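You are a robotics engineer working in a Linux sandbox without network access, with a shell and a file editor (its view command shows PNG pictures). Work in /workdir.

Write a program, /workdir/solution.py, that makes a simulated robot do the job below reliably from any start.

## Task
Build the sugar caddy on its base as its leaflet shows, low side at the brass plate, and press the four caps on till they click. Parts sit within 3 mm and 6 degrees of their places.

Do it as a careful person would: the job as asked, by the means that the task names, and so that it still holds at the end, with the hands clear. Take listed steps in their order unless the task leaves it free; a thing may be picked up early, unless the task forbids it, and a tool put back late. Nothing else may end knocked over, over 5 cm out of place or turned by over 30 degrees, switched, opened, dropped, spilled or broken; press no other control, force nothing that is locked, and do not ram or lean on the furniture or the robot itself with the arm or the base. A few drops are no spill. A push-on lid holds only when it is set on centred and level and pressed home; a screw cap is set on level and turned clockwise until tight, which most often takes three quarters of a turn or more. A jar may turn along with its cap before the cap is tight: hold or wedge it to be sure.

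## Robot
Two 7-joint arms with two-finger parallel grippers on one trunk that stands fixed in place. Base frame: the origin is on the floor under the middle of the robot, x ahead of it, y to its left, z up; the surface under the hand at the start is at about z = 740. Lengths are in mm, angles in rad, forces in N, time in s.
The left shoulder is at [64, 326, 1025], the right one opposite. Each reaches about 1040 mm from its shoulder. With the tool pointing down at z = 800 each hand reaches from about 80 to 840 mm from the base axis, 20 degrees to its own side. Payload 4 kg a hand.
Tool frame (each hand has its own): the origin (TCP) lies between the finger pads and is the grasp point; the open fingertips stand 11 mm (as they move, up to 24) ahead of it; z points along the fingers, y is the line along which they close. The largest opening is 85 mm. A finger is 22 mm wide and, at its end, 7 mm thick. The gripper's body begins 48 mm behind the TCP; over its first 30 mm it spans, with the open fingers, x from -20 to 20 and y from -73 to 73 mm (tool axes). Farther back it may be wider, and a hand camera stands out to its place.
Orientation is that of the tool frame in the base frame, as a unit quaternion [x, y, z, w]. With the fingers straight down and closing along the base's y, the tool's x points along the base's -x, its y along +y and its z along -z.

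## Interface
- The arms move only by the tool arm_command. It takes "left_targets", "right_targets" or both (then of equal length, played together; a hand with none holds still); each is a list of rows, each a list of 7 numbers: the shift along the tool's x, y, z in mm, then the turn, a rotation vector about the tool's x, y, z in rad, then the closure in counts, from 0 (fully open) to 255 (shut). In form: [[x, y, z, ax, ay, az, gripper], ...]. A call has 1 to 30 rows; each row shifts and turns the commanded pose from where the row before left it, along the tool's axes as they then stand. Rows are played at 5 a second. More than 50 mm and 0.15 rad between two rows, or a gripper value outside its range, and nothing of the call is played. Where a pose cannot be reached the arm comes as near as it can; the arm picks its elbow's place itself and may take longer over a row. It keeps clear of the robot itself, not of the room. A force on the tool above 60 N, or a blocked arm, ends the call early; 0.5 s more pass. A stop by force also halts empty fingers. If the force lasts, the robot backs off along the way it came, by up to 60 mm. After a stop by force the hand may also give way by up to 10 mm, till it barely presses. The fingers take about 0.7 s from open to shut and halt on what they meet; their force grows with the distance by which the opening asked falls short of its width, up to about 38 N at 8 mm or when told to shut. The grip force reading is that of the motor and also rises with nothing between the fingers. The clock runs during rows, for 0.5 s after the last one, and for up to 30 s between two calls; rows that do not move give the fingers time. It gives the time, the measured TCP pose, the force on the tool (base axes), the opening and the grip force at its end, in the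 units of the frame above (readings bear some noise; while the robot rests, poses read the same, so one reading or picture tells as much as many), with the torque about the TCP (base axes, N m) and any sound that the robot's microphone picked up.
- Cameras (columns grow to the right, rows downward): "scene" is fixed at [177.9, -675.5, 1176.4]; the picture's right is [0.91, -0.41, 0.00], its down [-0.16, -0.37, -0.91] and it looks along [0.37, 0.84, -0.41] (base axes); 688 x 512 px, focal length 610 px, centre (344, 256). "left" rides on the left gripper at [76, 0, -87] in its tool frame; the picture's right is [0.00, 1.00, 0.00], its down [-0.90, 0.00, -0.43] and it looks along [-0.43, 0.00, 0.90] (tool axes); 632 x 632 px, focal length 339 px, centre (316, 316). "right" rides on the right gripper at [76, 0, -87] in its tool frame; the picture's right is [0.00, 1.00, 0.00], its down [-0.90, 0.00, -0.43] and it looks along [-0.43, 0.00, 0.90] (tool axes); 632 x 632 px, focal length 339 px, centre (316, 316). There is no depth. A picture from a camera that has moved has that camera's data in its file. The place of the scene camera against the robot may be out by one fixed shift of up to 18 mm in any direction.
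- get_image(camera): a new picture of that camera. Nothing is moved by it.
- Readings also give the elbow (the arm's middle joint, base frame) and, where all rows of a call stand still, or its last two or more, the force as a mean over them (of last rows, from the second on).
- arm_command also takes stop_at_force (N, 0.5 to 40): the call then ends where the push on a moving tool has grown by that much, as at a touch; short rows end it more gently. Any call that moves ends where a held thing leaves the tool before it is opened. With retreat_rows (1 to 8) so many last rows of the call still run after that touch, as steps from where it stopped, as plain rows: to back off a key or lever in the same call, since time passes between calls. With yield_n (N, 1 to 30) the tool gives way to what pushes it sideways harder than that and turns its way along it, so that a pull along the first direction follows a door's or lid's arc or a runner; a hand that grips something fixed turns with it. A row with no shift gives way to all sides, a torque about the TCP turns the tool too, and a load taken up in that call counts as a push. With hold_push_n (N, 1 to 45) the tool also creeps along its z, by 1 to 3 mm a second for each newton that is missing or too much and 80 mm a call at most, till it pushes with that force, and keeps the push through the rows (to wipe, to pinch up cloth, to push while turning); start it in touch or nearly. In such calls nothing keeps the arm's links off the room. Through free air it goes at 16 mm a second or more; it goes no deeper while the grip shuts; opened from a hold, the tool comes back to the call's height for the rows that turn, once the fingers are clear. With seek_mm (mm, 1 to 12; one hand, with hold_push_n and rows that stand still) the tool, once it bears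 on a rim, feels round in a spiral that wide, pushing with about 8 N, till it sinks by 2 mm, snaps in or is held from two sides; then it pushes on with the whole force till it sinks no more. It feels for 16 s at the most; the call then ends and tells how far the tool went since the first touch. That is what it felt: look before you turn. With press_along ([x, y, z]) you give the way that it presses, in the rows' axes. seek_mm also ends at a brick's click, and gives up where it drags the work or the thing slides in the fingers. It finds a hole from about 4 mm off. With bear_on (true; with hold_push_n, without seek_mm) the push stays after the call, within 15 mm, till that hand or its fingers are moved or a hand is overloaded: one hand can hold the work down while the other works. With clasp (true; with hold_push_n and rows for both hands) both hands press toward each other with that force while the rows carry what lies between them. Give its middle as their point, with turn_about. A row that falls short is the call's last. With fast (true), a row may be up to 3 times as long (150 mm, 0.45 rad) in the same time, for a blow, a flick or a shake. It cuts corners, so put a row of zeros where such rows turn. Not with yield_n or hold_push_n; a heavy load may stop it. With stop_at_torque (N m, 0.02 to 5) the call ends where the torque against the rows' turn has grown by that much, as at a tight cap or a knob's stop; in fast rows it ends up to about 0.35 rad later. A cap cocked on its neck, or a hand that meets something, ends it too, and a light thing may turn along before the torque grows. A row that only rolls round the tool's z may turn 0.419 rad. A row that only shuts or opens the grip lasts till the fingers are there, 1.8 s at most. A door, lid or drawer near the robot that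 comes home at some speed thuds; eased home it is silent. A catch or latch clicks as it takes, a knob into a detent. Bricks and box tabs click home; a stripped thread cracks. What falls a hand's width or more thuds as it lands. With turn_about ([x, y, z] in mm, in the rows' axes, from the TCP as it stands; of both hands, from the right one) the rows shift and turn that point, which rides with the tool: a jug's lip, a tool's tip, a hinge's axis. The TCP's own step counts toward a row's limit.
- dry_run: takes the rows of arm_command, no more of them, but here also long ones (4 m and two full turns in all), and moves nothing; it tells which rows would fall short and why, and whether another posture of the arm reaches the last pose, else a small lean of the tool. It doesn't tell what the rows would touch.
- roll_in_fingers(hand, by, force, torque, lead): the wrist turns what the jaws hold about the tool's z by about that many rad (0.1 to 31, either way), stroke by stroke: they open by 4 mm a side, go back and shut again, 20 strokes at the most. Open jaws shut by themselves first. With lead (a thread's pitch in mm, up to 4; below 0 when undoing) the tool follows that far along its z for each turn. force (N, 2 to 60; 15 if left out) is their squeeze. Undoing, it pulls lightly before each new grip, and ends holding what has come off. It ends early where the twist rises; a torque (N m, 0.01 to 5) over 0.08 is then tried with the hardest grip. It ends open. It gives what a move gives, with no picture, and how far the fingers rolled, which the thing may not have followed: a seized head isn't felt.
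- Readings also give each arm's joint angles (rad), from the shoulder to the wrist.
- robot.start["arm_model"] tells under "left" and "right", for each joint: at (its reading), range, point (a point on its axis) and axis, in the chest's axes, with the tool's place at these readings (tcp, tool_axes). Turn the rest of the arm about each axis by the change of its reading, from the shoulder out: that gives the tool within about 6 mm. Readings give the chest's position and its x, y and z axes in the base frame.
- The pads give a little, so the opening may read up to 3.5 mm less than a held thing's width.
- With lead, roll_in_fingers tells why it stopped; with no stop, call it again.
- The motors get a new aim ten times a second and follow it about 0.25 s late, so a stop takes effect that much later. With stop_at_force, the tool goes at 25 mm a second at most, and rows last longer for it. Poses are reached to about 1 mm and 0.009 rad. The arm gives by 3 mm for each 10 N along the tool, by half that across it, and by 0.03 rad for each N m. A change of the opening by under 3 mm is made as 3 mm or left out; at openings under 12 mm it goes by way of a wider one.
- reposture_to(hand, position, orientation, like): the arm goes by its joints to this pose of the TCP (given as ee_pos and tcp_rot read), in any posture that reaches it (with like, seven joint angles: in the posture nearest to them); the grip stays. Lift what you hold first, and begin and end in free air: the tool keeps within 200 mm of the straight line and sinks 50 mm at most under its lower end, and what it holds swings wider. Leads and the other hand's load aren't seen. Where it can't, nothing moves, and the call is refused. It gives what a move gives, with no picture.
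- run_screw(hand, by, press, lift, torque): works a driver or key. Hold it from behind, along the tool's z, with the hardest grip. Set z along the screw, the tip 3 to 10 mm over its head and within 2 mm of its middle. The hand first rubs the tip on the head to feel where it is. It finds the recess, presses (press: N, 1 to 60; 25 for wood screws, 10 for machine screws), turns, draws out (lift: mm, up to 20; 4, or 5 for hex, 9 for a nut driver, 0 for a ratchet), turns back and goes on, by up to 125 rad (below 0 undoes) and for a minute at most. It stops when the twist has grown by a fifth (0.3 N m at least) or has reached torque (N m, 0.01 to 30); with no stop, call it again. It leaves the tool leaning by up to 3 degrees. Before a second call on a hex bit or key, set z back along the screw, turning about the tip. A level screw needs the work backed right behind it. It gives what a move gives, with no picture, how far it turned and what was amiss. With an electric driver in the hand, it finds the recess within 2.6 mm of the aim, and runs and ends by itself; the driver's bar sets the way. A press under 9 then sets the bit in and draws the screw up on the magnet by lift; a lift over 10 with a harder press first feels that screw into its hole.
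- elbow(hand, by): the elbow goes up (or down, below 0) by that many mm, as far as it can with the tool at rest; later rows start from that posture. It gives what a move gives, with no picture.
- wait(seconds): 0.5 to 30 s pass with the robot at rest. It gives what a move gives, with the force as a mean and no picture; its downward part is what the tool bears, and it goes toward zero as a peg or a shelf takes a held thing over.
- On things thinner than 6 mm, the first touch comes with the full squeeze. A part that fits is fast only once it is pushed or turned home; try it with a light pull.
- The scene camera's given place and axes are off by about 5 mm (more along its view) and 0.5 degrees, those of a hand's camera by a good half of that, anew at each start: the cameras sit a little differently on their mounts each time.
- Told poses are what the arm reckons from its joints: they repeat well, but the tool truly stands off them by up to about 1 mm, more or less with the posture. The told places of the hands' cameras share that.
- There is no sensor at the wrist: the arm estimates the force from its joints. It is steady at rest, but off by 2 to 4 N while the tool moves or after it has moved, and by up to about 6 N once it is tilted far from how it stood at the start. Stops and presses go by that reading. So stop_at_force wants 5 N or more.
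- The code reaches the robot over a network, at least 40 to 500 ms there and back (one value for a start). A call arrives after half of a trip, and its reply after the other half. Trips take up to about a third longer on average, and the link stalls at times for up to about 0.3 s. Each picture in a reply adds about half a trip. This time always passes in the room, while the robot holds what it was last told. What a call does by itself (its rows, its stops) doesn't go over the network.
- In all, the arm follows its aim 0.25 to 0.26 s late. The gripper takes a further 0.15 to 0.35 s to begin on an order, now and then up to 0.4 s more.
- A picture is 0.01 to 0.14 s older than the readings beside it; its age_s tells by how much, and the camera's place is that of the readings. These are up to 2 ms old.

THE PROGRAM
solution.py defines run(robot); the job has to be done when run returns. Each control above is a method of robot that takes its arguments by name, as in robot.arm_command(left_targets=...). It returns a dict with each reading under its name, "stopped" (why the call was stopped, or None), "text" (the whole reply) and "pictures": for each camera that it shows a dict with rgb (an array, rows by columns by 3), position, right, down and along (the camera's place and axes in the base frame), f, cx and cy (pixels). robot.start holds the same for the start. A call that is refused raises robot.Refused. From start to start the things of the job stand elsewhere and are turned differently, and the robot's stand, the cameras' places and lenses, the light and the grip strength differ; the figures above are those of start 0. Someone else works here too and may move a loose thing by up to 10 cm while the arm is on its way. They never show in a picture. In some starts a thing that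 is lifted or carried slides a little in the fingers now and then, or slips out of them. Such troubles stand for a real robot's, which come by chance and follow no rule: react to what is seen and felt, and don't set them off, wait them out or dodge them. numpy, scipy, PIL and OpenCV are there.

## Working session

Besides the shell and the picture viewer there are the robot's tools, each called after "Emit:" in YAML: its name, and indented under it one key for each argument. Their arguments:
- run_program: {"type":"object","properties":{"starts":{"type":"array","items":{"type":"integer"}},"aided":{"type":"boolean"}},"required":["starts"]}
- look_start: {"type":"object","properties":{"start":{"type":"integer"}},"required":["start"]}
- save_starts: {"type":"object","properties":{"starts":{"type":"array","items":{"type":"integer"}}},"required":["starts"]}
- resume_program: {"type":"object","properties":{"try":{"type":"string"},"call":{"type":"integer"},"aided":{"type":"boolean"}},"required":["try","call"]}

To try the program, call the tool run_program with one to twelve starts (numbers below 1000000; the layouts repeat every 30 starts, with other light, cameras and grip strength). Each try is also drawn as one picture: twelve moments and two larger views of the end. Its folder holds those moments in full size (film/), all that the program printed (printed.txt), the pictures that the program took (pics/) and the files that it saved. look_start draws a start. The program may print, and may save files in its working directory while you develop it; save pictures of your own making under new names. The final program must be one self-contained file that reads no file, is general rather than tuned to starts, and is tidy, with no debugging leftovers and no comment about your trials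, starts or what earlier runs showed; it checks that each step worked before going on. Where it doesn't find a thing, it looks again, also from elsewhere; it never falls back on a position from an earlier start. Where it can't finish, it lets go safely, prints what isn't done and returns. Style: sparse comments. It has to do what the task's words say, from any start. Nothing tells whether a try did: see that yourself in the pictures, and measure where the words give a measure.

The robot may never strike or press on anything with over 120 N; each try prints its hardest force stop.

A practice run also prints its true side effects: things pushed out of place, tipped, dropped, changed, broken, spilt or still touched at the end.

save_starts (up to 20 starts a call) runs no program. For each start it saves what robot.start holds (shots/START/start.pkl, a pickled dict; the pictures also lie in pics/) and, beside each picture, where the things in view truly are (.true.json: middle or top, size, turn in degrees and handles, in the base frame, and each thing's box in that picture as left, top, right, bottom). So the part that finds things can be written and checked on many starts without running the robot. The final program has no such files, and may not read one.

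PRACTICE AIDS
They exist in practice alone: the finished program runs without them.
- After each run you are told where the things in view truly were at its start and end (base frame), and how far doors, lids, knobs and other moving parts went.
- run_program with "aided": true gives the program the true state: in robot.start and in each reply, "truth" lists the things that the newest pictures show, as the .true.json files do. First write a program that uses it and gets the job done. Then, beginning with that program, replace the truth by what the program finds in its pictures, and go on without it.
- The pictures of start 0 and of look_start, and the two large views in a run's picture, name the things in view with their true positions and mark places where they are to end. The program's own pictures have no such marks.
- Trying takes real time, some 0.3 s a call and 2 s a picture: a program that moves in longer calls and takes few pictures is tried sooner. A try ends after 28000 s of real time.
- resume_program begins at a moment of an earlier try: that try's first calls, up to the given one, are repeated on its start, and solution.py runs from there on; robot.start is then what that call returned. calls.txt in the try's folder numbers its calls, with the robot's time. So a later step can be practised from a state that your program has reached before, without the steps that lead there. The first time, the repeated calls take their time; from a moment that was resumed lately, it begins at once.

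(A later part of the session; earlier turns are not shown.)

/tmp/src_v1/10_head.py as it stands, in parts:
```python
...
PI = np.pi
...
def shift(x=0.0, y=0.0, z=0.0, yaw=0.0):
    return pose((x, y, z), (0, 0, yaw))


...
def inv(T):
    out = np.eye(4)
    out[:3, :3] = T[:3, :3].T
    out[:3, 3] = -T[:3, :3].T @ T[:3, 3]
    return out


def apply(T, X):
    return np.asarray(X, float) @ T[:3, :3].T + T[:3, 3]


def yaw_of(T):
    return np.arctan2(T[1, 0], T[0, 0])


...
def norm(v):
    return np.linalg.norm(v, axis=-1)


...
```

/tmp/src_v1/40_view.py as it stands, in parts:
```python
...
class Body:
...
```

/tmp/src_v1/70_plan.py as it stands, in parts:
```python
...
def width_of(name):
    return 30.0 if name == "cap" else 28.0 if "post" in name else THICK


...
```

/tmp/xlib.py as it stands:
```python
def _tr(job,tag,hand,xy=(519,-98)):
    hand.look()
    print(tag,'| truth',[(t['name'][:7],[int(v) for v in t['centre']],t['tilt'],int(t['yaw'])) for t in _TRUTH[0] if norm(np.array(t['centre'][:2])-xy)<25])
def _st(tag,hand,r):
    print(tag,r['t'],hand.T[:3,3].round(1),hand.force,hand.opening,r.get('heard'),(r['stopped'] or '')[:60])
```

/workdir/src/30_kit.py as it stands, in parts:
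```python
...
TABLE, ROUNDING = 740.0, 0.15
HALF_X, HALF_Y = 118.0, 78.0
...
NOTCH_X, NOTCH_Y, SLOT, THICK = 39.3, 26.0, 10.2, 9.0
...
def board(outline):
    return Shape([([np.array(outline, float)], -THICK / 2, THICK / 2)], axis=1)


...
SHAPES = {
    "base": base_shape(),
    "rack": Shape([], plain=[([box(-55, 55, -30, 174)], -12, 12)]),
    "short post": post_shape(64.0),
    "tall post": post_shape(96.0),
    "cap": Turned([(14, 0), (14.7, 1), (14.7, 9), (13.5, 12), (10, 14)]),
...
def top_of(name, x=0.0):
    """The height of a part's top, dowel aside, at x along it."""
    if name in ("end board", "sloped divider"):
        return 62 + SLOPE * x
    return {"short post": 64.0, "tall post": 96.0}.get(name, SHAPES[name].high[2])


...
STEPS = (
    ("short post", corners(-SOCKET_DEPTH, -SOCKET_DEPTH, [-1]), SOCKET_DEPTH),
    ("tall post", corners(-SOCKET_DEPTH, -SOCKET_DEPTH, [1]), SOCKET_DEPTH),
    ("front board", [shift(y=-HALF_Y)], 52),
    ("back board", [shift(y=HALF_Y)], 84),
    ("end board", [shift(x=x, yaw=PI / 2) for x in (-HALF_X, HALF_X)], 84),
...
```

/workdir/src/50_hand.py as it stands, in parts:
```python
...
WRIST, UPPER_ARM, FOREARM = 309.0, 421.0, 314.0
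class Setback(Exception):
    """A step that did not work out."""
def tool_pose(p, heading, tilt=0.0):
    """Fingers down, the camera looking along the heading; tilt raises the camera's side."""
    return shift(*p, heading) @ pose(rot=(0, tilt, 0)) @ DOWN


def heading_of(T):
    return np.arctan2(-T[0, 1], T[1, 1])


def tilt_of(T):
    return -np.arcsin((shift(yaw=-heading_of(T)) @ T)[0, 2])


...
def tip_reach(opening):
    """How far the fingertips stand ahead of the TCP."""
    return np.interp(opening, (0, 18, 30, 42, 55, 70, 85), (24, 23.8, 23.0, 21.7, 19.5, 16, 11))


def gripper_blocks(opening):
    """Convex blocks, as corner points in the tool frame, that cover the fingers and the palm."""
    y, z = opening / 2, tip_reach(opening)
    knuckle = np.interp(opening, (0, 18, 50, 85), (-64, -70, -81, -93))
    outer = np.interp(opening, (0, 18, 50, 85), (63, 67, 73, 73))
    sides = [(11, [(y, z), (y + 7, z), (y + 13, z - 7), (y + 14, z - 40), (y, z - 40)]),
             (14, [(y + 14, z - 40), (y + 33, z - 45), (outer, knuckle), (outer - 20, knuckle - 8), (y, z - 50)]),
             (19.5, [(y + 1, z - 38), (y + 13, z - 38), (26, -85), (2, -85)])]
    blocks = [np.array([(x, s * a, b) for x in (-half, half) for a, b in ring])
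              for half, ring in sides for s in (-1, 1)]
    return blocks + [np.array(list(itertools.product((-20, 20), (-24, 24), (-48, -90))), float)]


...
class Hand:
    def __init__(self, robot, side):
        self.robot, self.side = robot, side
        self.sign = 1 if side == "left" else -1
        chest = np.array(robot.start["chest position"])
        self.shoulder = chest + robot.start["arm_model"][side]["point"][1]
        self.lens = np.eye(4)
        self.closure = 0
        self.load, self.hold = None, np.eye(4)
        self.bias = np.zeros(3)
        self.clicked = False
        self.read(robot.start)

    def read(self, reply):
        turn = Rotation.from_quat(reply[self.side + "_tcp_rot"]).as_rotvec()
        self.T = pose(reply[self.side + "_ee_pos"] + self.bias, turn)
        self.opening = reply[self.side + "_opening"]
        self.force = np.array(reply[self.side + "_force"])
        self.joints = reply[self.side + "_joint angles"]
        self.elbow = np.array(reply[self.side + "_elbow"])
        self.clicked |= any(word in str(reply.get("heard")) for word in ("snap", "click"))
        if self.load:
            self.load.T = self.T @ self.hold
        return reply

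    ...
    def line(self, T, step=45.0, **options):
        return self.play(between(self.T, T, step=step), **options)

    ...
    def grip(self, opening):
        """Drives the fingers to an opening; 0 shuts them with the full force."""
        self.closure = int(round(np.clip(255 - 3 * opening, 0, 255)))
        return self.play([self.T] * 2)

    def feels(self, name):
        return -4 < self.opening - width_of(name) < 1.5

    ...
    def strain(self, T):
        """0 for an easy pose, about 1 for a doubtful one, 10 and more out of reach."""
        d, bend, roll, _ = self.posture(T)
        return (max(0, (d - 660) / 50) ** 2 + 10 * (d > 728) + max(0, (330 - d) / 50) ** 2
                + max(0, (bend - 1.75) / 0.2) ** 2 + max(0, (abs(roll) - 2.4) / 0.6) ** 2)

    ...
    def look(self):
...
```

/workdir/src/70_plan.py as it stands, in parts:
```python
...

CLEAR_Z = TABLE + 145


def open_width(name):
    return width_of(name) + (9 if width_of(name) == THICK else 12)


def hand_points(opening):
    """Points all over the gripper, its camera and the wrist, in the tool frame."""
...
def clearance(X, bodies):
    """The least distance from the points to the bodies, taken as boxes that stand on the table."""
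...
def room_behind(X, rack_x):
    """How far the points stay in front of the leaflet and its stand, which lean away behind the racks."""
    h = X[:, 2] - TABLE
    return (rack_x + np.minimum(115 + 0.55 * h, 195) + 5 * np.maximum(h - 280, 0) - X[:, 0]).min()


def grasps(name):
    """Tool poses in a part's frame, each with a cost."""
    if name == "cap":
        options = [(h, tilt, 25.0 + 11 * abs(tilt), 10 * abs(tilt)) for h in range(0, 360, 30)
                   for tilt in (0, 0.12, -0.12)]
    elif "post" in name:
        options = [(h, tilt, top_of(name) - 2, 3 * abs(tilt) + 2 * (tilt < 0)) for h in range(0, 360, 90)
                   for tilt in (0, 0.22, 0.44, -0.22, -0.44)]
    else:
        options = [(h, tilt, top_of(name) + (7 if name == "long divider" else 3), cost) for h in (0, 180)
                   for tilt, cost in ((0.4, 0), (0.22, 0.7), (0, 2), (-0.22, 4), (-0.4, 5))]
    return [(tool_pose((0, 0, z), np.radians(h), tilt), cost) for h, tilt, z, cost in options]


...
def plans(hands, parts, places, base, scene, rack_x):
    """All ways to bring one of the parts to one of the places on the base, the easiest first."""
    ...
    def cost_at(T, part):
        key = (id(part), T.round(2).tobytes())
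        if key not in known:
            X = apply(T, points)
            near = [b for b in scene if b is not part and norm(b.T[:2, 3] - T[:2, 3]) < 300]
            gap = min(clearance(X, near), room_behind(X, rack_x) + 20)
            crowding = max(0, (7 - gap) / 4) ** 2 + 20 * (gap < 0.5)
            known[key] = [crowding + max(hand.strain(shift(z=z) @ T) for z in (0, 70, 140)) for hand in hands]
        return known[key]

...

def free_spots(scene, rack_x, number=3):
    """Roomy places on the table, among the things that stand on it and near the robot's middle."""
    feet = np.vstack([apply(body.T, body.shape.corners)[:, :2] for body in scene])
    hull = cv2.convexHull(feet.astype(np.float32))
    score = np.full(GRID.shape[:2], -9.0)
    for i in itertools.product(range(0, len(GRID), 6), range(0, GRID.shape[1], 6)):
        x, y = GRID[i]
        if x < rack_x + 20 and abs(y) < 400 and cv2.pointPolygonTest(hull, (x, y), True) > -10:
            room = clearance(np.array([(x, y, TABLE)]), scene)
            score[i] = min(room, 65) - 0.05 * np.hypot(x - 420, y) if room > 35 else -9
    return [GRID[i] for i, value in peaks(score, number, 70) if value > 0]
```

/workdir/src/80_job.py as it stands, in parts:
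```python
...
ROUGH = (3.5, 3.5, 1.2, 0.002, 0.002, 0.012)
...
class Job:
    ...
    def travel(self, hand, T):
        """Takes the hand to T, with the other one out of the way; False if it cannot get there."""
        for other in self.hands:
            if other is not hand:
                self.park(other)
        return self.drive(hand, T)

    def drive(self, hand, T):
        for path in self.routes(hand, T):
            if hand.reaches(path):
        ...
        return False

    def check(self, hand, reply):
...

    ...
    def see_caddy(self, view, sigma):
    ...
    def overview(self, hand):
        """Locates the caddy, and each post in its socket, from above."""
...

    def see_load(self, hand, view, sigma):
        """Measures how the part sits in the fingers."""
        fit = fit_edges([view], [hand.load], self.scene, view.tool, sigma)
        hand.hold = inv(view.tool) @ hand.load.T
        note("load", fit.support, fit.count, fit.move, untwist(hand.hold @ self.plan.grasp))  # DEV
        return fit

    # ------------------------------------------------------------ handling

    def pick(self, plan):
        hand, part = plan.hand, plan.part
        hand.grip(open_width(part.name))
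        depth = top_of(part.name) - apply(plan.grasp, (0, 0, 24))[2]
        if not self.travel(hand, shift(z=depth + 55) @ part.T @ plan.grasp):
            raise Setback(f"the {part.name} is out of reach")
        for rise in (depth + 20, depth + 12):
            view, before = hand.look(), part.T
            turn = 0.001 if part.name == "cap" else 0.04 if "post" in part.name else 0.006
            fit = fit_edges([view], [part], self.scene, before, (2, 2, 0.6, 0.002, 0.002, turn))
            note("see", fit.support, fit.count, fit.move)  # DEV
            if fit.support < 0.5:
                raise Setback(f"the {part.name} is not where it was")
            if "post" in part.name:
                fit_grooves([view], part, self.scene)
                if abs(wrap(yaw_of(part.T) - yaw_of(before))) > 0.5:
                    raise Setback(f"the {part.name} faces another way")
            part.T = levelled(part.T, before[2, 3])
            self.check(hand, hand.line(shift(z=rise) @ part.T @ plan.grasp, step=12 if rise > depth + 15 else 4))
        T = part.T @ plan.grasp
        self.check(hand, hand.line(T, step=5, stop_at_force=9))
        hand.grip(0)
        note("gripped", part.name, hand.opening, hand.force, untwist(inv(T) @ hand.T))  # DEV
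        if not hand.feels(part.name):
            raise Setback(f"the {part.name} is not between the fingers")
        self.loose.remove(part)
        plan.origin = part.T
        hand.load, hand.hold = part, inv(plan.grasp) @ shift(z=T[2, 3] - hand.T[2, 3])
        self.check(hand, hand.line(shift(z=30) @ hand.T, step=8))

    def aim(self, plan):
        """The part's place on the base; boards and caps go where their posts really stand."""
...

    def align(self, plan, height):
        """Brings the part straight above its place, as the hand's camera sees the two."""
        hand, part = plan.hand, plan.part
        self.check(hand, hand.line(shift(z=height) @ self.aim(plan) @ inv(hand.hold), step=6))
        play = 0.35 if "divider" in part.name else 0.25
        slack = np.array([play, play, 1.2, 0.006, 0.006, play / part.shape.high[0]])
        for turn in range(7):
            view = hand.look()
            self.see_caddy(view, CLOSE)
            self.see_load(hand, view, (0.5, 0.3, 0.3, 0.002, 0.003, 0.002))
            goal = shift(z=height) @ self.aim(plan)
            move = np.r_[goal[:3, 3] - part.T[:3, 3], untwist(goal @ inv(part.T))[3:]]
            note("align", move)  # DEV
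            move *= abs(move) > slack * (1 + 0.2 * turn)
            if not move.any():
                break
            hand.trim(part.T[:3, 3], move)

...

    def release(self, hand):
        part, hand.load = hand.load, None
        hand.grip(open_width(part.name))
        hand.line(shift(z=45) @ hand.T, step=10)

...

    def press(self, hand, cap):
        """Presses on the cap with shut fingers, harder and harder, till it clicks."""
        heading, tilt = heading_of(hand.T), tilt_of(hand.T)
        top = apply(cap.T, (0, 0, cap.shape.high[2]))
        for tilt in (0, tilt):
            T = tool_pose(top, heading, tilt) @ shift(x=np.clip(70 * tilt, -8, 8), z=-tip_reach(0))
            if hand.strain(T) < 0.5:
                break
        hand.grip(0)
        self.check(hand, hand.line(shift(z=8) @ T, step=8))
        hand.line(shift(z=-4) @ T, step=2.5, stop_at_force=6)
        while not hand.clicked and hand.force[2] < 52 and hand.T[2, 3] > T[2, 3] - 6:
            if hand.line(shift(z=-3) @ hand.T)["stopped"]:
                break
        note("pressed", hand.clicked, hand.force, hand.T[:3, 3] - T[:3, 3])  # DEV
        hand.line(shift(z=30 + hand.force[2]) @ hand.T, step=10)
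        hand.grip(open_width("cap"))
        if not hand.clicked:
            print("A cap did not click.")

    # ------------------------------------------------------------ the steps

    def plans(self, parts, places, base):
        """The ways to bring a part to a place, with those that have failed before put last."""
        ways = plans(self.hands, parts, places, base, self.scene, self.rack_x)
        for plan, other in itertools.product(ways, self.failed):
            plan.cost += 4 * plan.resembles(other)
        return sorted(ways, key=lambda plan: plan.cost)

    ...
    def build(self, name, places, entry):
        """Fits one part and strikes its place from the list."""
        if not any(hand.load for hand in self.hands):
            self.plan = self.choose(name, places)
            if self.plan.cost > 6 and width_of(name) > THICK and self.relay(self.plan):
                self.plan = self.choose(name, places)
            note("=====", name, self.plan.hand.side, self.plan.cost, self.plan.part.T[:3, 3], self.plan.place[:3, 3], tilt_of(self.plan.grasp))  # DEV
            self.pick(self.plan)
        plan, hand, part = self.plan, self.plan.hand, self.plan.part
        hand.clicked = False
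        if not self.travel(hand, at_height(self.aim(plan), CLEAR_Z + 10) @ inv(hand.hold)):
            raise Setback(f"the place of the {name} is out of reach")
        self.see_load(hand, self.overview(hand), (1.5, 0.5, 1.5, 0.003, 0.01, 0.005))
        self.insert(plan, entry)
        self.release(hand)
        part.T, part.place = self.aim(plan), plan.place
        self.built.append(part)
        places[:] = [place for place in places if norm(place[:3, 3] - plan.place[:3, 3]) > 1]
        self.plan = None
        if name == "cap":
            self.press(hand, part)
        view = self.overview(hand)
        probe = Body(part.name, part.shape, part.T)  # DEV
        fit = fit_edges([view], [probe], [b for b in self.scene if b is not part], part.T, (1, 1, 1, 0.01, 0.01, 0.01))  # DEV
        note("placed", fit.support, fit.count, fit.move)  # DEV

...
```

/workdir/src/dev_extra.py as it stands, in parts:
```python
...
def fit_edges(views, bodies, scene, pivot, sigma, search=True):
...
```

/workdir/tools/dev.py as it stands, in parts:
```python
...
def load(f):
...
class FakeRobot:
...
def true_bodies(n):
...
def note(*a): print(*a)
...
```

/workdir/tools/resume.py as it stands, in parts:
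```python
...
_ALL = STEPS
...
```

View /workdir/view/a.png

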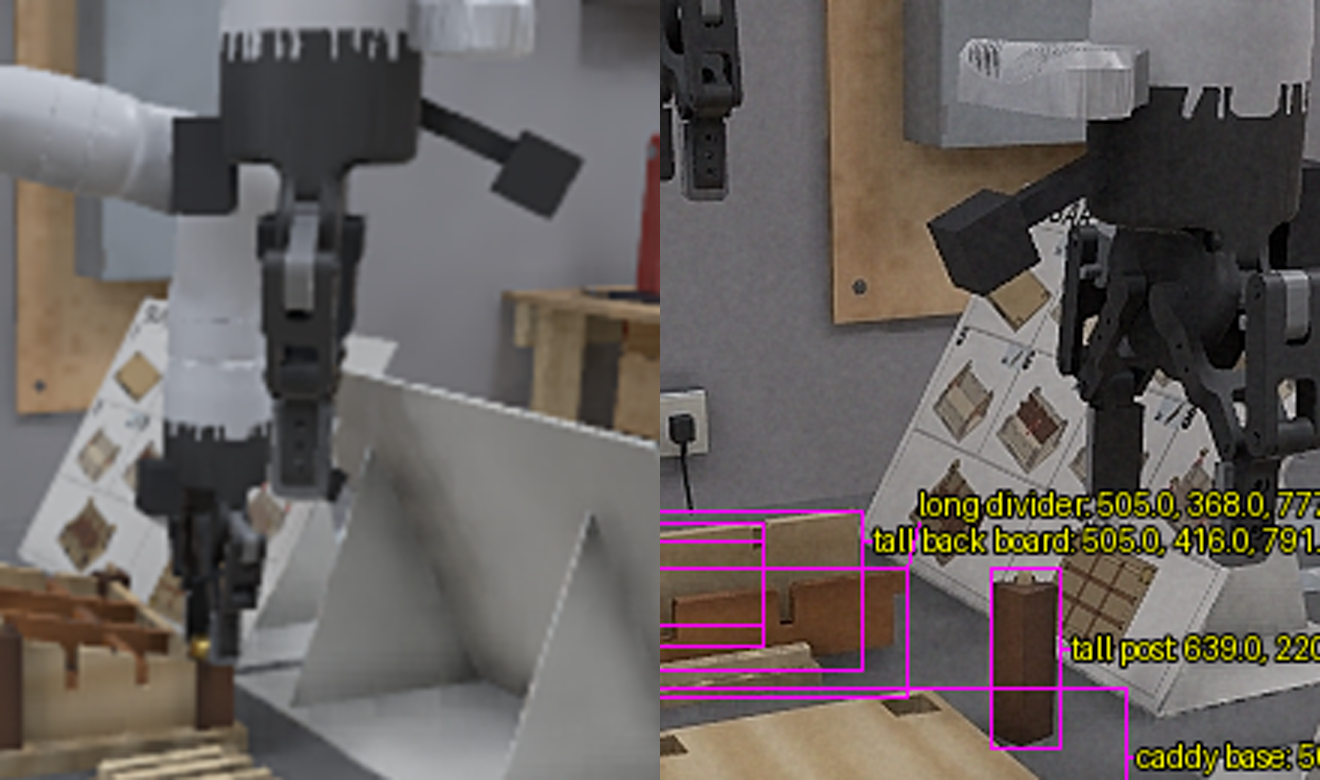

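```bash
cd /workdir; cp -r src /tmp/src_v2; python3 - <<'EOF'
import re
def sub(f,a,b,n=1):
    s=open(f).read(); assert s.count(a)>=1,(f,a); open(f,'w').write(s.replace(a,b) if n==0 else s.replace(a,b,n))
H='src/50_hand.py'; P='src/70_plan.py'; J='src/80_job.py'
sub(H,'''def gripper_blocks(opening):''','''def tips_on(p, heading, tilt):
    """The pose of shut fingers that bear on the point p."""
    return tool_pose(p, heading, tilt) @ shift(x=np.clip(70 * tilt, -9.5, 9.5), z=-tip_reach(0))


def gripper_blocks(opening):''')
sub(H,'''        self.clicked = False
''','''        self.heard = ""
''')
sub(H,'''        self.clicked |= any(word in str(reply.get("heard")) for word in ("snap", "click"))
''','''        self.heard += str(reply.get("heard") or "")
''')
sub(H,'''    def feels(self, name):''','''    def hears(self, *words):
        return any(word in self.heard for word in words)

    def feels(self, name):''')
sub(P,'''def grasps(name):''','''def crowding(gap):
    return max(0, (7 - gap) / 4) ** 2 + 20 * (gap < 0.5)


def pose_cost(T, points, scene, rack_x):
    """What it costs that a hand at T comes close to the bodies or to the leaflet."""
    X = apply(T, points)
    near = [body for body in scene if norm(body.T[:2, 3] - T[:2, 3]) < 300]
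    return crowding(min(clearance(X, near), room_behind(X, rack_x) + 20))


def pair_cost(hand, A, points_a, B, points_b):
    """What it costs that this hand is at A while the other one is at B."""
    gap = cKDTree(apply(A, points_a)).query(apply(B, points_b), distance_upper_bound=40)[0].min()
    wrists = hand.sign * (apply(A, (0, 0, -WRIST)) - apply(B, (0, 0, -WRIST)))[1]
    return crowding((gap - 8) / 2) + max(0, (200 - wrists) / 50) ** 2


def grasps(name):''')
sub(P,'''            X = apply(T, points)
            near = [b for b in scene if b is not part and norm(b.T[:2, 3] - T[:2, 3]) < 300]
            gap = min(clearance(X, near), room_behind(X, rack_x) + 20)
            crowding = max(0, (7 - gap) / 4) ** 2 + 20 * (gap < 0.5)
            known[key] = [crowding + max(hand.strain(shift(z=z) @ T) for z in (0, 70, 140)) for hand in hands]
''','''            cost = pose_cost(T, points, [body for body in scene if body is not part], rack_x)
            known[key] = [cost + max(hand.strain(shift(z=z) @ T) for z in (0, 70, 140)) for hand in hands]
''')
sub(P,'''def free_spots(''','''def pulling_plans(hands, cap, base, scene, rack_x):
    """Ways for one hand to grip a cap on a short post while the other holds the front board down beside it."""
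    x = apply(inv(base), cap.T[:3, 3])[0]
    outward = yaw_of(base) + PI * (x < 0)
    grips = [tool_pose(apply(cap.T, (0, 0, PULL_DEPTH)), outward + k * PI / 6) for k in range(12)]
    holds = [(tips_on(apply(base, (x - np.sign(x) * reach, -HALF_Y, 46)), outward + turn, -lean), reach / 40 + lean)
             for reach in (45, 58) for turn in (0, -0.5, 0.5) for lean in (0.45, 0.6, 0.75)]
    wide, shut = hand_points(open_width("cap"))[::3], hand_points(0)[::3]
    found = []
    for puller, holder in itertools.permutations(hands):
        firsts = [(puller.strain(A) + pose_cost(A, wide, scene, rack_x), A) for A in grips]
        seconds = [(holder.strain(B) + pose_cost(B, shut, scene, rack_x) + cost, B) for B, cost in holds]
        found += [(a + b + pair_cost(puller, A, wide, B, shut), puller, A, holder, B)
                  for (a, A), (b, B) in itertools.product(firsts, seconds) if a + b < 15]
    return [way[1:] for way in sorted(found, key=lambda way: way[0])]


def free_spots(''')
sub(P,'CLEAR_Z = TABLE + 145\n','CLEAR_Z = TABLE + 145\nPULL_DEPTH = -4.0\n')

s=open(J).read()
a=s.index('    def see_load('); b=s.index('    # ------------------------------------------------------------ handling')
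s=s[:a]+'''    def see_load(self, hand, view, sideways, upward):
        """Measures how the part sits in the fingers, starting from where it sat when it was gripped."""
        hand.load.T = view.tool @ hand.first_hold
        pivot = shift(*view.tool[:3, 3], heading_of(view.tool))
        fit = fit_edges([view], [hand.load], self.scene, pivot, (sideways, 0.3, upward, 0.002, 0.004, 0.002))
        hand.hold = inv(view.tool) @ hand.load.T
        note("load", fit.support, fit.count, fit.move)  # DEV

'''+s[b:]
open(J,'w').write(s)
sub(J,'''        hand.load, hand.hold = part, inv(plan.grasp) @ shift(z=T[2, 3] - hand.T[2, 3])
''','''        view = hand.look()
        hand.load, hand.first_hold = part, inv(plan.grasp) @ shift(z=T[2, 3] - hand.T[2, 3])
        self.see_load(hand, view, 1.0, 0.3)
        hand.first_hold = hand.hold
''')
sub(H,'''        self.load, self.hold = None, np.eye(4)
''','''        self.load, self.hold, self.first_hold = None, np.eye(4), np.eye(4)
''')
sub(J,'def align(self, plan, height):','def align(self, plan, height, sideways):')
sub(J,'self.see_load(hand, view, (0.5, 0.3, 0.3, 0.002, 0.003, 0.002))','self.see_load(hand, view, sideways, 4)')
sub(J,'slack = np.array([play, play, 1.2, 0.006, 0.006, play / part.shape.high[0]])','slack = np.array([play, play, 2.5, 0.007, 0.007, play / part.shape.high[0]])')
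s=open(J).read()
a=s.index('        view = hand.look()\n        self.see_caddy(view, ROUGH)\n        self.see_load(hand, view, (1.5, 0.3, 1.0'); b=s.index('    def release(')
s=s[:a]+'''        thin = width_of(part.name) == THICK
        for sideways in (0.15 if thin else 0.5, 1.0, 2.0):
            view = hand.look()
            self.see_caddy(view, ROUGH)
            self.see_load(hand, view, sideways, 4)
            self.align(plan, entry + (8 if thin else 4), sideways)
            seat = self.aim(plan)[2, 3]
            reply = hand.line(shift(z=seat - 1.5 - part.T[2, 3]) @ hand.T, step=2.5, stop_at_force=7)
            left = part.T[2, 3] - seat
            note("down", left, hand.force, reply["stopped"])  # DEV
            self.check(hand, {"stopped": None})
            if left < min(entry / 2, 9):
                return
            hand.line(shift(z=entry + 15 - left) @ hand.T, step=4)
        raise Setback(f"the {part.name} does not go in")

'''+s[b:]
a=s.index('    def press('); b=s.index('    # ------------------------------------------------------------ the steps')
s=s[:a]+'''    def bear_on(self, hand, T, force):
        """Sets shut fingers down at T and presses harder and harder, up to the force or a click."""
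        hand.line(shift(z=-4) @ T, step=2.5, stop_at_force=6)
        while not hand.hears("snap", "click") and hand.force[2] < force and abs(hand.T[2, 3] - T[2, 3]) < 8:
            if hand.line(shift(z=-3.5) @ hand.T)["stopped"]:
                break
        note("pressed", hand.heard, hand.force, hand.T[:3, 3] - T[:3, 3])  # DEV

    def press(self, hand, part, force):
        """Presses on top of the part that the hand is over."""
        top = apply(part.T, (0, 0, part.shape.high[2] if "post" in part.name else top_of(part.name)))
        T = min((tips_on(top, heading_of(hand.T), tilt) for tilt in (0, tilt_of(hand.T))),
                key=lambda T: max(hand.strain(T), 0.5))
        hand.grip(0)
        self.check(hand, hand.line(shift(z=10) @ T, step=8))
        self.bear_on(hand, T, force)
        hand.line(shift(z=45 + hand.force[2]) @ hand.T, step=10)
        hand.grip(open_width("cap"))

    def pull_off(self, cap):
        """Takes a cap off its short post; the other hand keeps the post down by way of the front board."""
        others = [body for body in self.scene if width_of(body.name) > THICK
                  and norm(body.T[:2, 3] - cap.T[:2, 3]) > 20]
        for puller, A, holder, B in pulling_plans(self.hands, cap, self.base.T, others, self.rack_x)[:12]:
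            back = shift(yaw=heading_of(B)) @ (-1, 0, 0, 0)
            near, far = (shift(*(back[:3] * out + (0, 0, up))) @ B for out, up in ((25, 25), (150, 120)))
            puller.grip(open_width("cap"))
            holder.grip(0)
            if self.travel(puller, shift(z=60) @ A) and self.drive(holder, far):
                break
        else:
            raise Setback("the cap cannot be pulled off")
        note("pull", puller.side, heading_of(A), heading_of(B), tilt_of(B), B[:3, 3])  # DEV
        before = cap.T
        fit = fit_edges([puller.look()], [cap], self.scene, before, (1.5, 1.5, 0.5, 0.001, 0.001, 0.001))
        note("see", fit.support, fit.count, fit.move)  # DEV
        self.check(puller, puller.line(shift(*(cap.T - before)[:3, 3]) @ A, step=5, stop_at_force=9))
        self.check(holder, holder.line(near, step=25, stop_at_force=12))
        self.check(holder, holder.line(shift(z=8) @ B, step=6, stop_at_force=12))
        puller.heard = holder.heard = ""
        self.bear_on(holder, B, 42)
        puller.grip(0)
        puller.hold = inv(puller.T) @ cap.T
        for _ in range(12):
            reply = puller.line(shift(z=2.5 if True else 4) @ puller.T)
            note("pulling", puller.T[:3, 3], puller.force, puller.opening, reply[holder.side + "_force"])  # DEV
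            if reply["stopped"] or puller.hears("pop") or puller.T[2, 3] > A[2, 3] + 18:
                break
        holder.line(shift(z=25 + holder.force[2]) @ holder.T, step=10)
        holder.line(far, step=25)
        if not puller.hears("pop") or not puller.feels("cap"):
            raise Setback("the cap did not come off")
        self.built.remove(cap)
        puller.load, puller.first_hold = cap, puller.hold
        self.check(puller, puller.line(shift(z=30) @ puller.T, step=10))
        self.see_load(puller, puller.look(), 1.5, 6)
        return puller

'''+s[b:]
open(J,'w').write(s)
sub(J,'        hand.clicked = False\n','        hand.heard = ""\n')
sub(J,'self.see_load(hand, self.overview(hand), (1.5, 0.5, 1.5, 0.003, 0.01, 0.005))','self.see_load(hand, self.overview(hand), 0.3, 4)')
sub(J,'            self.press(hand, part)\n','            self.press(hand, part, 52)\n')
EOF
cat /tmp/xlib.py > /tmp/x6.py; cat >> /tmp/x6.py <<'EOF'
def _hook(job):
    caps=[b for b in job.loose if b.name=='cap']; P=_ALL[-1][1]
    cap=min(caps,key=lambda b:norm(b.T[:2,3]-(320,-162)))
    job.choose=lambda name,places: job.plans([cap],places,job.base.T)[0]
    job.build('cap',[[p for p in P if p[0,3]<0 and p[1,3]<0][0]],8)
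    cap.T=shift(z=32)@cap.T
    job.pull_off(cap)
    raise SystemExit
EOF
python3 tools/resume.py 015_start5 151 /tmp/x6.py
cat > /tmp/t17.py <<'EOF'
exec(open('/workdir/tools/dev.py').read())
for n in range(30):
    r=FakeRobot(n); H=[Hand(r,'left'),Hand(r,'right')]; B=true_bodies(n); base=[b for b in B if b.name=='base']
    if not base: continue
    T=base[0].T; rx=max(b.T[0,3] for b in B if 'board' in b.name or 'div' in b.name)
    out=''
    t0=time.time()
    for p in STEPS[-1][1][:2]:
        cap=Body('cap',SHAPES['cap'],T@shift(z=32)@p)
        w=pulling_plans(H,cap,T,[],rx)
        if not w: out+=' none'; continue
        pu,A,ho,Bq=w[0]
        out+=' | %s h%.0f  hold h%.0f t%.2f d%.0f  s %.1f %.1f pair %.1f'%(pu.side,np.degrees(heading_of(A)),np.degrees(heading_of(Bq)),tilt_of(Bq),norm(Bq[:2,3]-A[:2,3]),pu.strain(A),ho.strain(Bq),pair_cost(pu,A,hand_points(42),Bq,hand_points(0)))
    print(n,T[:2,3].round(),round(np.degrees(yaw_of(T))),out,'%.1fs'%(time.time()-t0))
EOF
python3 /tmp/t17.py
```

```text
1516 solution.py
0 [500. 128.] -90  | left h-90  hold h90 t-0.75 d67  s 0.0 0.0 pair 0.0 | right h90  hold h-90 t-0.75 d67  s 0.0 0.0 pair 0.0 0.4s
1 [454. 172.] -90  | left h-90  hold h90 t-0.75 d67  s 0.0 0.0 pair 0.0 | right h120  hold h-119 t-0.75 d66  s 0.0 0.0 pair 0.4 0.4s
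2 [430. 100.] -90  | left h-90  hold h90 t-0.75 d67  s 0.0 0.0 pair 0.0 | right h120  hold h-119 t-0.75 d66  s 0.0 0.0 pair 0.4 0.4s
3 [604.  86.] -85  | left h-85  hold h95 t-0.75 d67  s 0.0 0.0 pair 0.0 | right h95  hold h-85 t-0.75 d67  s 0.0 0.0 pair 0.0 0.4s
4 [487.  98.] -86  | left h-86  hold h94 t-0.75 d67  s 0.0 0.0 pair 0.0 | right h94  hold h-86 t-0.75 d67  s 0.0 0.0 pair 0.0 0.4s
5 [453.  27.] 84  | right h84  hold h-96 t-0.75 d67  s 0.0 0.0 pair 0.0 | left h-96  hold h84 t-0.75 d67  s 0.0 0.0 pair 0.0 0.4s
6 [505. -12.] -91  | left h-91  hold h89 t-0.75 d67  s 0.0 0.0 pair 0.0 | right h89  hold h-91 t-0.75 d67  s 0.0 0.0 pair 0.0 0.4s
7 [573.  77.] 79  | right h79  hold h-101 t-0.75 d67  s 0.0 0.0 pair 0.0 | left h-101  hold h79 t-0.75 d67  s 0.0 0.0 pair 0.0 0.3s
8 [493.  74.] -83  | left h-83  hold h97 t-0.75 d67  s 0.0 0.0 pair 0.0 | right h97  hold h-83 t-0.75 d67  s 0.0 0.0 pair 0.0 0.5s
9 [484.  98.] -86  | left h-86  hold h94 t-0.75 d67  s 0.0 0.0 pair 0.0 | right h94  hold h-86 t-0.75 d67  s 0.0 0.0 pair 0.0 0.4s
10 [620.  21.] -87  | left h-87  hold h93 t-0.75 d67  s 0.0 0.0 pair 0.0 | right h93  hold h-87 t-0.75 d67  s 0.0 0.0 pair 0.0 0.4s
11 [429. 118.] 75  | right h75  hold h-105 t-0.75 d67  s 0.0 0.0 pair 0.0 | left h-105  hold h75 t-0.75 d67  s 0.0 0.0 pair 0.0 0.4s
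12 [532. 129.] -94  | left h-94  hold h86 t-0.75 d67  s 0.0 0.0 pair 0.0 | right h86  hold h-94 t-0.75 d67  s 0.0 0.0 pair 0.0 0.4s
13 [445.  31.] -80  | left h-80  hold h100 t-0.75 d67  s 0.0 0.0 pair 0.0 | right h100  hold h-80 t-0.75 d67  s 0.0 0.0 pair 0.0 0.4s
14 [469.  -5.] -89  | left h-89  hold h91 t-0.75 d67  s 0.0 0.0 pair 0.0 | right h91  hold h-89 t-0.75 d67  s 0.0 0.0 pair 0.0 0.4s
15 [440.   6.] -91  | left h-91  hold h89 t-0.75 d67  s 0.0 0.0 pair 0.0 | right h89  hold h-91 t-0.75 d67  s 0.0 0.0 pair 0.0 0.4s
16 [431. -80.] -92  | left h-122  hold h117 t-0.75 d66  s 0.0 0.0 pair 0.4 | right h88  hold h-92 t-0.75 d67  s 0.0 0.0 pair 0.0 0.4s
17 [480.   0.] -90  | left h-90  hold h90 t-0.75 d67  s 0.0 0.0 pair 0.0 | right h90  hold h-90 t-0.75 d67  s 0.0 0.0 pair 0.0 0.4s
18 [471. -36.] -89  | left h-89  hold h91 t-0.75 d67  s 0.0 0.0 pair 0.0 | right h91  hold h-89 t-0.75 d67  s 0.0 0.0 pair 0.0 0.4s
19 [501. -17.] -85  | left h-85  hold h95 t-0.75 d67  s 0.0 0.0 pair 0.0 | right h95  hold h-85 t-0.75 d67  s 0.0 0.0 pair 0.0 0.4s
20 [425. -19.] -90  | left h-90  hold h90 t-0.75 d67  s 0.0 0.0 pair 0.0 | right h90  hold h-90 t-0.75 d67  s 0.0 0.0 pair 0.0 0.4s
21 [509.  86.] -99  | left h-99  hold h81 t-0.75 d67  s 0.0 0.0 pair 0.0 | right h81  hold h-99 t-0.75 d67  s 0.0 0.0 pair 0.0 0.4s
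22 [445.   6.] -92  | left h-92  hold h88 t-0.75 d67  s 0.0 0.0 pair 0.0 | right h88  hold h-92 t-0.75 d67  s 0.0 0.0 pair 0.0 0.4s
23 [587.  88.] -92  | left h-92  hold h88 t-0.75 d67  s 0.0 0.0 pair 0.0 | right h88  hold h-92 t-0.75 d67  s 0.0 0.0 pair 0.0 0.4s
24 [452. 131.] -92  | left h-92  hold h88 t-0.75 d67  s 0.0 0.0 pair 0.0 | right h88  hold h-92 t-0.75 d67  s 0.0 0.0 pair 0.0 0.4s
25 [475.  91.] -90  | left h-90  hold h90 t-0.75 d67  s 0.0 0.0 pair 0.0 | right h90  hold h-90 t-0.75 d67  s 0.0 0.0 pair 0.0 0.4s
26 [459. -13.] -95  | left h-95  hold h85 t-0.75 d67  s 0.0 0.0 pair 0.0 | right h85  hold h-95 t-0.75 d67  s 0.0 0.0 pair 0.0 0.4s
27 [436. 129.] -80  | left h-80  hold h100 t-0.75 d67  s 0.0 0.0 pair 0.0 | right h130  hold h-109 t-0.75 d66  s 0.0 0.0 pair 0.4 0.4s
28 [572.   7.] -89  | left h-89  hold h91 t-0.75 d67  s 0.0 0.0 pair 0.0 | right h91  hold h-89 t-0.75 d67  s 0.0 0.0 pair 0.0 0.4s
29 [421.  34.] -92  | left h-92  hold h88 t-0.75 d67  s 0.0 0.0 pair 0.0 | right h88  hold h-92 t-0.75 d67  s 0.0 0.0 pair 0.0 0.4s
```

```bash
cd /workdir; python3 - <<'EOF'
def sub(f,a,b,n=1):
    s=open(f).read(); assert s.count(a)>=1,(f,a); open(f,'w').write(s.replace(a,b,n))
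P='src/70_plan.py'; J='src/80_job.py'
sub(P,'''    grips = [tool_pose(apply(cap.T, (0, 0, PULL_DEPTH)), outward + k * PI / 6) for k in range(12)]
''','''    grips = [(tool_pose(apply(cap.T, (0, 0, PULL_DEPTH)), outward + PI + turn, -lean), lean + abs(turn))
             for turn in (0, -0.5, 0.5) for lean in (0, 0.15, 0.3)]
''')
sub(P,'''for reach in (45, 58) for turn in (0, -0.5, 0.5) for lean in (0.45, 0.6, 0.75)]
    wide, shut = hand_points(open_width("cap"))[::3], hand_points(0)[::3]
''','''for reach in (48, 60) for turn in (0, -0.5, 0.5) for lean in (0.4, 0.5, 0.6)]
    wide, shut = (X[X[:, 2] < -30][::3] for X in (hand_points(open_width("cap")), hand_points(0)))
''')
sub(P,'''pose_cost(A, wide, scene, rack_x), A) for A in grips]''','''pose_cost(A, wide, scene, rack_x) + cost, A) for A, cost in grips]''')
sub(J,'''        others = [body for body in self.scene if width_of(body.name) > THICK
                  and norm(body.T[:2, 3] - cap.T[:2, 3]) > 20]
''','''        others = [body for body in self.scene if body is not cap]
''')
EOF
sed -i "s/w=pulling_plans(H,cap,T,\[\],rx)/w=pulling_plans(H,cap,T,[Body(nm,SHAPES[nm],T@q) for nm,ps,_ in STEPS for q in ps if norm(q[:3,3]-p[:3,3])>1],rx)/; s/out+=' | %s h%.0f /out+=' | %s h%.0f t%.2f/; s/np.degrees(heading_of(A)),/np.degrees(heading_of(A)),tilt_of(A),/" /tmp/t17.py; python3 /tmp/t17.py | cut -c1-170 | head -18; python3 tools/resume.py 015_start5 151 /tmp/x6.py
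```

```text
0 [500. 128.] -90  | left h-90 t-0.30 hold h90 t-0.60 d54  s 0.0 0.0 pair 0.1 | right h90 t-0.30 hold h-90 t-0.60 d54  s 0.0 0.0 pair 0.1 0.3s
1 [454. 172.] -90  | left h-90 t-0.30 hold h90 t-0.60 d54  s 0.0 0.0 pair 0.1 | right h90 t-0.30 hold h-90 t-0.60 d54  s 0.0 0.0 pair 0.1 0.3s
2 [430. 100.] -90  | left h-90 t-0.30 hold h90 t-0.60 d54  s 0.1 0.0 pair 0.1 | right h90 t-0.30 hold h-90 t-0.60 d54  s 0.0 0.0 pair 0.1 0.3s
3 [604.  86.] -85  | left h-85 t-0.30 hold h95 t-0.60 d54  s 0.0 0.0 pair 0.1 | right h95 t-0.30 hold h-85 t-0.60 d54  s 0.0 0.0 pair 0.1 0.3s
4 [487.  98.] -86  | left h-86 t-0.30 hold h94 t-0.60 d54  s 0.0 0.0 pair 0.1 | right h94 t-0.30 hold h-86 t-0.60 d54  s 0.0 0.0 pair 0.1 0.3s
5 [453.  27.] 84  | right h84 t-0.30 hold h-96 t-0.60 d54  s 0.0 0.0 pair 0.1 | left h-96 t-0.30 hold h84 t-0.60 d54  s 0.0 0.0 pair 0.1 0.3s
6 [505. -12.] -91  | left h-91 t-0.30 hold h89 t-0.60 d54  s 0.0 0.0 pair 0.1 | right h89 t-0.30 hold h-91 t-0.60 d54  s 0.0 0.0 pair 0.1 0.3s
7 [573.  77.] 79  | right h79 t-0.30 hold h-101 t-0.60 d54  s 0.0 0.0 pair 0.1 | left h-101 t-0.30 hold h79 t-0.60 d54  s 0.0 0.0 pair 0.1 0.2s
8 [493.  74.] -83  | left h-83 t-0.30 hold h97 t-0.60 d54  s 0.0 0.0 pair 0.1 | right h97 t-0.30 hold h-83 t-0.60 d54  s 0.0 0.0 pair 0.1 0.3s
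9 [484.  98.] -86  | left h-86 t-0.30 hold h94 t-0.60 d54  s 0.0 0.0 pair 0.1 | right h94 t-0.30 hold h-86 t-0.60 d54  s 0.0 0.0 pair 0.1 0.3s
10 [620.  21.] -87  | left h-87 t-0.30 hold h93 t-0.60 d54  s 0.0 0.0 pair 0.1 | right h93 t-0.30 hold h-87 t-0.60 d54  s 0.0 0.0 pair 0.1 0.3s
11 [429. 118.] 75  | right h75 t-0.30 hold h-105 t-0.60 d54  s 0.0 0.0 pair 0.1 | left h-105 t-0.30 hold h75 t-0.60 d54  s 0.0 0.0 pair 0.1 0.2s
12 [532. 129.] -94  | left h-94 t-0.30 hold h86 t-0.60 d54  s 0.0 0.0 pair 0.1 | right h86 t-0.30 hold h-94 t-0.60 d54  s 0.0 0.0 pair 0.1 0.3s
13 [445.  31.] -80  | left h-80 t-0.30 hold h100 t-0.60 d54  s 0.1 0.0 pair 0.1 | right h100 t-0.30 hold h-80 t-0.60 d54  s 0.0 0.0 pair 0.1 0.3s
14 [469.  -5.] -89  | left h-89 t-0.30 hold h91 t-0.60 d54  s 0.0 0.0 pair 0.1 | right h91 t-0.30 hold h-89 t-0.60 d54  s 0.0 0.0 pair 0.1 0.3s
15 [440.   6.] -91  | left h-91 t-0.30 hold h89 t-0.60 d54  s 0.0 0.0 pair 0.1 | right h89 t-0.30 hold h-91 t-0.60 d54  s 0.0 0.0 pair 0.1 0.3s
16 [431. -80.] -92  | left h-92 t-0.30 hold h88 t-0.60 d54  s 0.0 0.0 pair 0.1 | right h88 t-0.30 hold h-92 t-0.60 d54  s 0.2 0.0 pair 0.1 0.3s
17 [480.   0.] -90  | left h-90 t-0.30 hold h90 t-0.60 d54  s 0.0 0.0 pair 0.1 | right h90 t-0.30 hold h-90 t-0.60 d54  s 0.0 0.0 pair 0.1 0.3s
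1516 solution.py
```

```bash
cd /workdir; python3 - <<'EOF'
def sub(f,a,b,n=1):
    s=open(f).read(); assert s.count(a)>=1,(f,a); open(f,'w').write(s.replace(a,b,n))
J='src/80_job.py'
sub(J,'''        holder.line(shift(z=25 + holder.force[2]) @ holder.T, step=10)
''','''        holder.line(shift(z=0.7 * holder.force[2] + 5) @ holder.T, step=10)
        holder.line(near, step=12)
''')
EOF
python3 tools/resume.py 015_start5 151 /tmp/x6.py
```

```text
1517 solution.py
```

Emit:
resume_program:
  try: "015_start5"
  call: 586
  aided: true

```text
start 5: the program ran to its end; ended at 1048 s after 91 calls; force stops 0; side effects: caddy cap2 is still touched; picture: runs/023_start5/film.png
truly, at the start (base frame, mm): caddy base middle [453.0, 27.0, 750.0], turned 84.0 degrees; short post middle [254.0, 305.0, 776.0], turned 4.0 degrees; short post middle [268.0, -86.0, 776.0], turned 79.0 degrees; tall post middle [301.0, 453.0, 792.0], turned -101.0 degrees; tall post middle [239.0, 68.0, 792.0], turned -121.0 degrees; low front board middle [405.0, 412.0, 775.0], turned 0.0 degrees; tall back board middle [405.0, 316.0, 791.0], turned 0.0 degrees; long divider middle [405.0, 364.0, 777.0], turned 0.0 degrees; long divider middle [405.0, 268.0, 777.0], turned 0.0 degrees; sloped end board middle [460.0, -168.0, 790.0], turned 0.0 degrees; sloped end board middle [460.0, -264.0, 790.0], turned 0.0 degrees; sloped divider middle [460.0, -216.0, 791.0], turned 0.0 degrees; sloped divider middle [460.0, -312.0, 791.0], turned 0.0 degrees; brass post cap middle [234.0, -169.0, 747.0], turned -118.0 degrees; brass post cap middle [241.0, -252.0, 747.0], turned 168.0 degrees; brass post cap middle [320.0, -161.0, 747.0], turned -132.0 degrees
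truly, at the end (base frame, mm): caddy base middle [453.0, 26.0, 750.0], turned 84.0 degrees; short post middle [542.0, 136.0, 784.0], turned 175.0 degrees; short post middle [519.0, -99.0, 784.0], turned 84.0 degrees; tall post middle [363.0, -84.0, 800.0], turned -5.0 degrees; tall post middle [386.0, 152.0, 800.0], turned -96.0 degrees; low front board middle [531.0, 19.0, 783.0], turned 84.0 degrees; tall back board middle [374.0, 34.0, 799.0], turned -96.0 degrees; long divider middle [478.0, 24.0, 785.0], turned 84.0 degrees; long divider middle [427.0, 29.0, 785.0], turned -96.0 degrees; sloped end board middle [464.0, 144.0, 798.0], turned 174.0 degrees; sloped end board middle [441.0, -92.0, 798.0], turned 175.0 degrees; sloped divider middle [448.0, -13.0, 799.0], turned 175.0 degrees; sloped divider middle [456.0, 66.0, 799.0], turned 174.0 degrees; brass post cap middle [234.0, -169.0, 747.0], turned -118.0 degrees; brass post cap middle [241.0, -252.0, 747.0], turned 168.0 degrees; brass post cap middle [521.0, -98.0, 896.0], turned 38.0 degrees
Setback: the cap slipped out of the fingers
```

```bash
cd /workdir; d=$(ls -d runs/* | tail -1); echo $d; grep -v "caddy\|align" $d/log.txt | cut -c1-190 | tail -42
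```

```text
runs/023_start5
p-1 c0 ===== cap right 0.10 [319.94 -162.02 740.00] [-118.00 -78.00 52.00] -0.00
p0 c6 see 0.96 60 [0.23 0.04 0.36 | -0.0 0.0 -0.0]
p1 c8 see 0.96 60 [0.04 0.07 0.09 | -0.0 -0.0 -0.0]
p1 c11 gripped cap 29.20 [0.10 0.30 1.90] [0.40 0.15 0.21 | 0.0 2.0 6.0]
p2 c12 load 0.95 37 [0.36 -0.03 -0.14 | -0.0 0.5 0.0]
p2 c15 EVENT 934.20 None stopped in row 1 (right hand): the held thing left the tool; the commanded pose is now the measured one 85.20 0.00
p2 c15 SETBACK the cap slipped out of the fingers
p2 c17 ===== cap right 0.18 [319.94 -162.02 740.00] [-118.00 -78.00 52.00] -0.00
p3 c21 see 0.97 60 [0.76 1.40 0.39 | -0.0 0.0 -0.0]
p4 c23 see 0.96 60 [-0.11 0.17 0.12 | -0.0 -0.0 -0.0]
p4 c26 gripped cap 29.20 [0.80 -1.40 2.00] [-0.03 -0.03 0.06 | -4.0 -2.0 4.0]
p5 c27 load 0.95 37 [-0.29 -0.07 -0.18 | -0.1 0.6 -0.0]
p6 c33 true-believed [0.15 0.04 -0.89] tilt 0 believed 0.5
p6 c33 load 0.94 38 [0.24 -0.01 -0.45 | -0.0 -0.3 -0.0]
p7 c36 true-believed [-0.38 0.90 -1.14] tilt 0 believed 0.2
p7 c36 load 0.98 37 [0.17 -0.01 -0.41 | -0.0 0.2 -0.0]
p8 c38 true-believed [-0.06 0.41 -0.97] tilt 0 believed 0.4
p8 c38 load 0.97 37 [0.18 -0.02 -0.43 | -0.0 0.1 0.0]
p9 c40 true-believed [-0.52 0.28 -0.87] tilt 0 believed 0.4
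p9 c40 load 0.98 37 [0.16 -0.03 -0.41 | -0.0 0.1 0.0]
p10 c42 true-believed [-0.34 0.78 -0.97] tilt 0 believed 0.3
p10 c42 load 0.95 37 [0.17 -0.04 -0.42 | -0.0 0.1 -0.0]
p10 c43 down -0.37 [0.20 -1.00 1.50] None
p10 c48 EVENT 981.40 None stopped in row 6 (right hand): the force on the tool changed by as much as was asked; the commanded pose now l 85.20 0.00
p10 c54 EVENT 987.10 snap None 85.20 0.00
p10 c54 pressed snap [-5.90 -4.60 36.10] [1.75 1.44 0.19]
p11 c59 placed 0.20 60 [-0.73 0.04 0.30 | -0.2 -0.4 0.0]
p11 c66 pull right 1.47 -1.67 -0.60 [523.24 -45.60 832.23]
p12 c67 see 0.94 60 [-0.26 1.11 -0.24 | 0.0 -0.0 -0.0]
p12 c78 pressed  [-7.10 10.30 44.80] [2.66 -0.40 -0.33]
p12 c80 pulling [521.15 -100.29 843.27] [7.00 -0.80 -1.70] 28.80 [-9.70 9.90 45.50]
p12 c81 pulling [520.85 -100.09 843.57] [7.10 -0.20 -5.30] 28.80 [-10.00 10.00 45.60]
p12 c82 pulling [520.45 -100.09 843.67] [7.70 0.60 -10.20] 28.80 [-10.80 10.20 46.10]
p12 c83 pulling [519.95 -99.99 843.87] [8.20 1.20 -13.70] 28.40 [-10.90 10.20 46.10]
p12 c84 pulling [519.05 -99.79 844.17] [8.90 1.60 -17.20] 28.40 [-11.50 10.50 46.20]
p12 c85 pulling [518.65 -100.09 844.27] [9.40 2.20 -22.00] 28.40 [-11.50 10.40 46.30]
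p12 c86 EVENT 1041.10 pop None 0.00 28.40
p12 c86 pulling [520.35 -100.29 859.37] [1.40 -0.70 0.90] 28.40 [-6.40 8.50 44.60]
p13 c91 true-believed [-1.61 -2.56 1.14] tilt 1 believed 0.3
p13 c91 load 0.52 27 [-0.18 -0.05 -1.24 | 0.0 0.0 0.0]
p13 c91 cpu 2.47
```

```bash
cd /workdir; for r in 015_start5 015_start10; do grep "=====\|placed" runs/$r/log.txt | awk '/=====/{n=$4" "$5} /placed/{$1="";$2="";print n,$0}' | cut -c1-110; done; grep -h "pressed" runs/015*/log.txt | cut -c1-120; python3 tools/fits.py 023_start5 1 3 11 12 13
```

```text
short post   placed 0.95 369 [0.27 -0.10 -0.52 | -0.6 -10.4 -0.2]
short post   placed 0.94 369 [0.04 0.58 -0.01 | 9.4 0.3 -4.9]
tall post   placed 0.95 68 [-0.07 0.01 -0.10 | 0.3 -0.3 -2.7]
tall post   placed 0.97 574 [0.23 0.35 -1.03 | 9.3 -6.8 -3.7]
front board   placed 0.82 259 [-0.19 -0.45 0.08 | 2.4 0.9 -0.4]
back board   placed 0.92 257 [0.66 -0.27 -0.64 | -0.0 1.0 -1.0]
end board   placed 0.90 277 [-0.70 0.17 0.27 | -1.3 -1.2 5.4]
end board   placed 0.92 247 [-0.42 -0.17 0.24 | 0.6 -0.6 -3.7]
long divider   placed 0.92 271 [0.72 0.05 -0.27 | -1.6 2.1 5.4]
long divider   placed 0.96 260 [0.97 -0.65 -0.23 | -1.8 1.3 1.3]
sloped divider   placed 0.96 186 [0.34 0.08 -0.36 | 2.2 -1.3 -0.8]
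sloped divider   placed 0.93 213 [0.17 0.06 -0.09 | 1.0 0.8 1.3]
cap right   placed 0.44 60 [-2.05 -1.09 0.08 | 0.7 -1.1 -0.0]
cap left   placed 0.97 39 [0.67 -0.00 -0.10 | 0.4 -0.2 0.1]
cap left   placed 0.96 60 [-0.26 0.64 -0.52 | 0.5 0.4 0.0]
cap left   placed 0.47 48 [-0.33 -0.11 0.28 | 0.2 0.3 0.0]
short post   placed 0.91 118 [-0.25 -0.08 -0.12 | 2.4 0.7 -7.8]
short post   placed 0.87 144 [0.11 -0.01 0.09 | -1.4 -0.7 0.7]
tall post   placed 0.00 0 [0.00 0.00 0.00 | 0.0 0.0 0.0]
tall post   placed 0.87 534 [-0.15 -0.21 -1.03 | 3.6 -1.1 -1.0]
front board   placed 0.93 270 [0.24 0.06 -0.09 | 1.2 -0.0 0.1]
back board   placed 0.87 276 [0.14 0.56 0.13 | 4.2 2.3 3.1]
end board   placed 0.97 223 [-0.10 -0.22 -0.23 | -3.0 0.9 -3.2]
end board   placed 0.94 235 [0.22 0.17 0.24 | 1.9 3.7 -0.2]
long divider   placed 0.80 257 [0.62 0.84 -0.49 | 2.0 0.8 -1.0]
long divider   placed 0.92 246 [-0.95 0.52 -0.52 | -1.1 -1.4 -2.1]
sloped divider   placed 0.93 188 [-0.62 0.04 -0.31 | -0.5 -2.8 -2.2]
sloped divider   placed 0.94 247 [0.01 1.44 0.16 | 1.0 1.0 1.5]
cap right   placed 0.96 60 [0.26 0.29 -0.42 | 0.1 -1.1 0.1]
cap left   placed 0.93 42 [0.28 0.30 0.05 | -0.2 0.0 -0.0]
cap right   placed 0.96 60 [0.44 -0.49 -0.32 | -0.1 0.2 -0.0]
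cap right   placed 0.96 60 [-0.27 0.13 -0.08 | -0.3 0.2 -0.0]
p130 c505 pressed True [-2.90 -1.80 26.70] [3.16 1.07 1.30]
p136 c545 pressed True [1.40 3.40 18.80] [1.69 -0.44 1.20]
p147 c594 pressed True [-6.90 -3.00 26.80] [1.80 1.38 -1.10]
p154 c635 pressed True [-7.10 -5.90 33.60] [1.31 1.34 -1.54]
p157 c621 pressed True [-8.90 -5.90 35.10] [1.87 1.24 0.84]
p165 c663 pressed True [-2.20 2.70 24.60] [1.21 -1.83 0.31]
p180 c738 pressed True [0.30 -0.20 24.20] [1.57 0.07 -0.23]
p187 c774 pressed True [-1.50 0.70 17.80] [1.22 -0.32 1.02]
```

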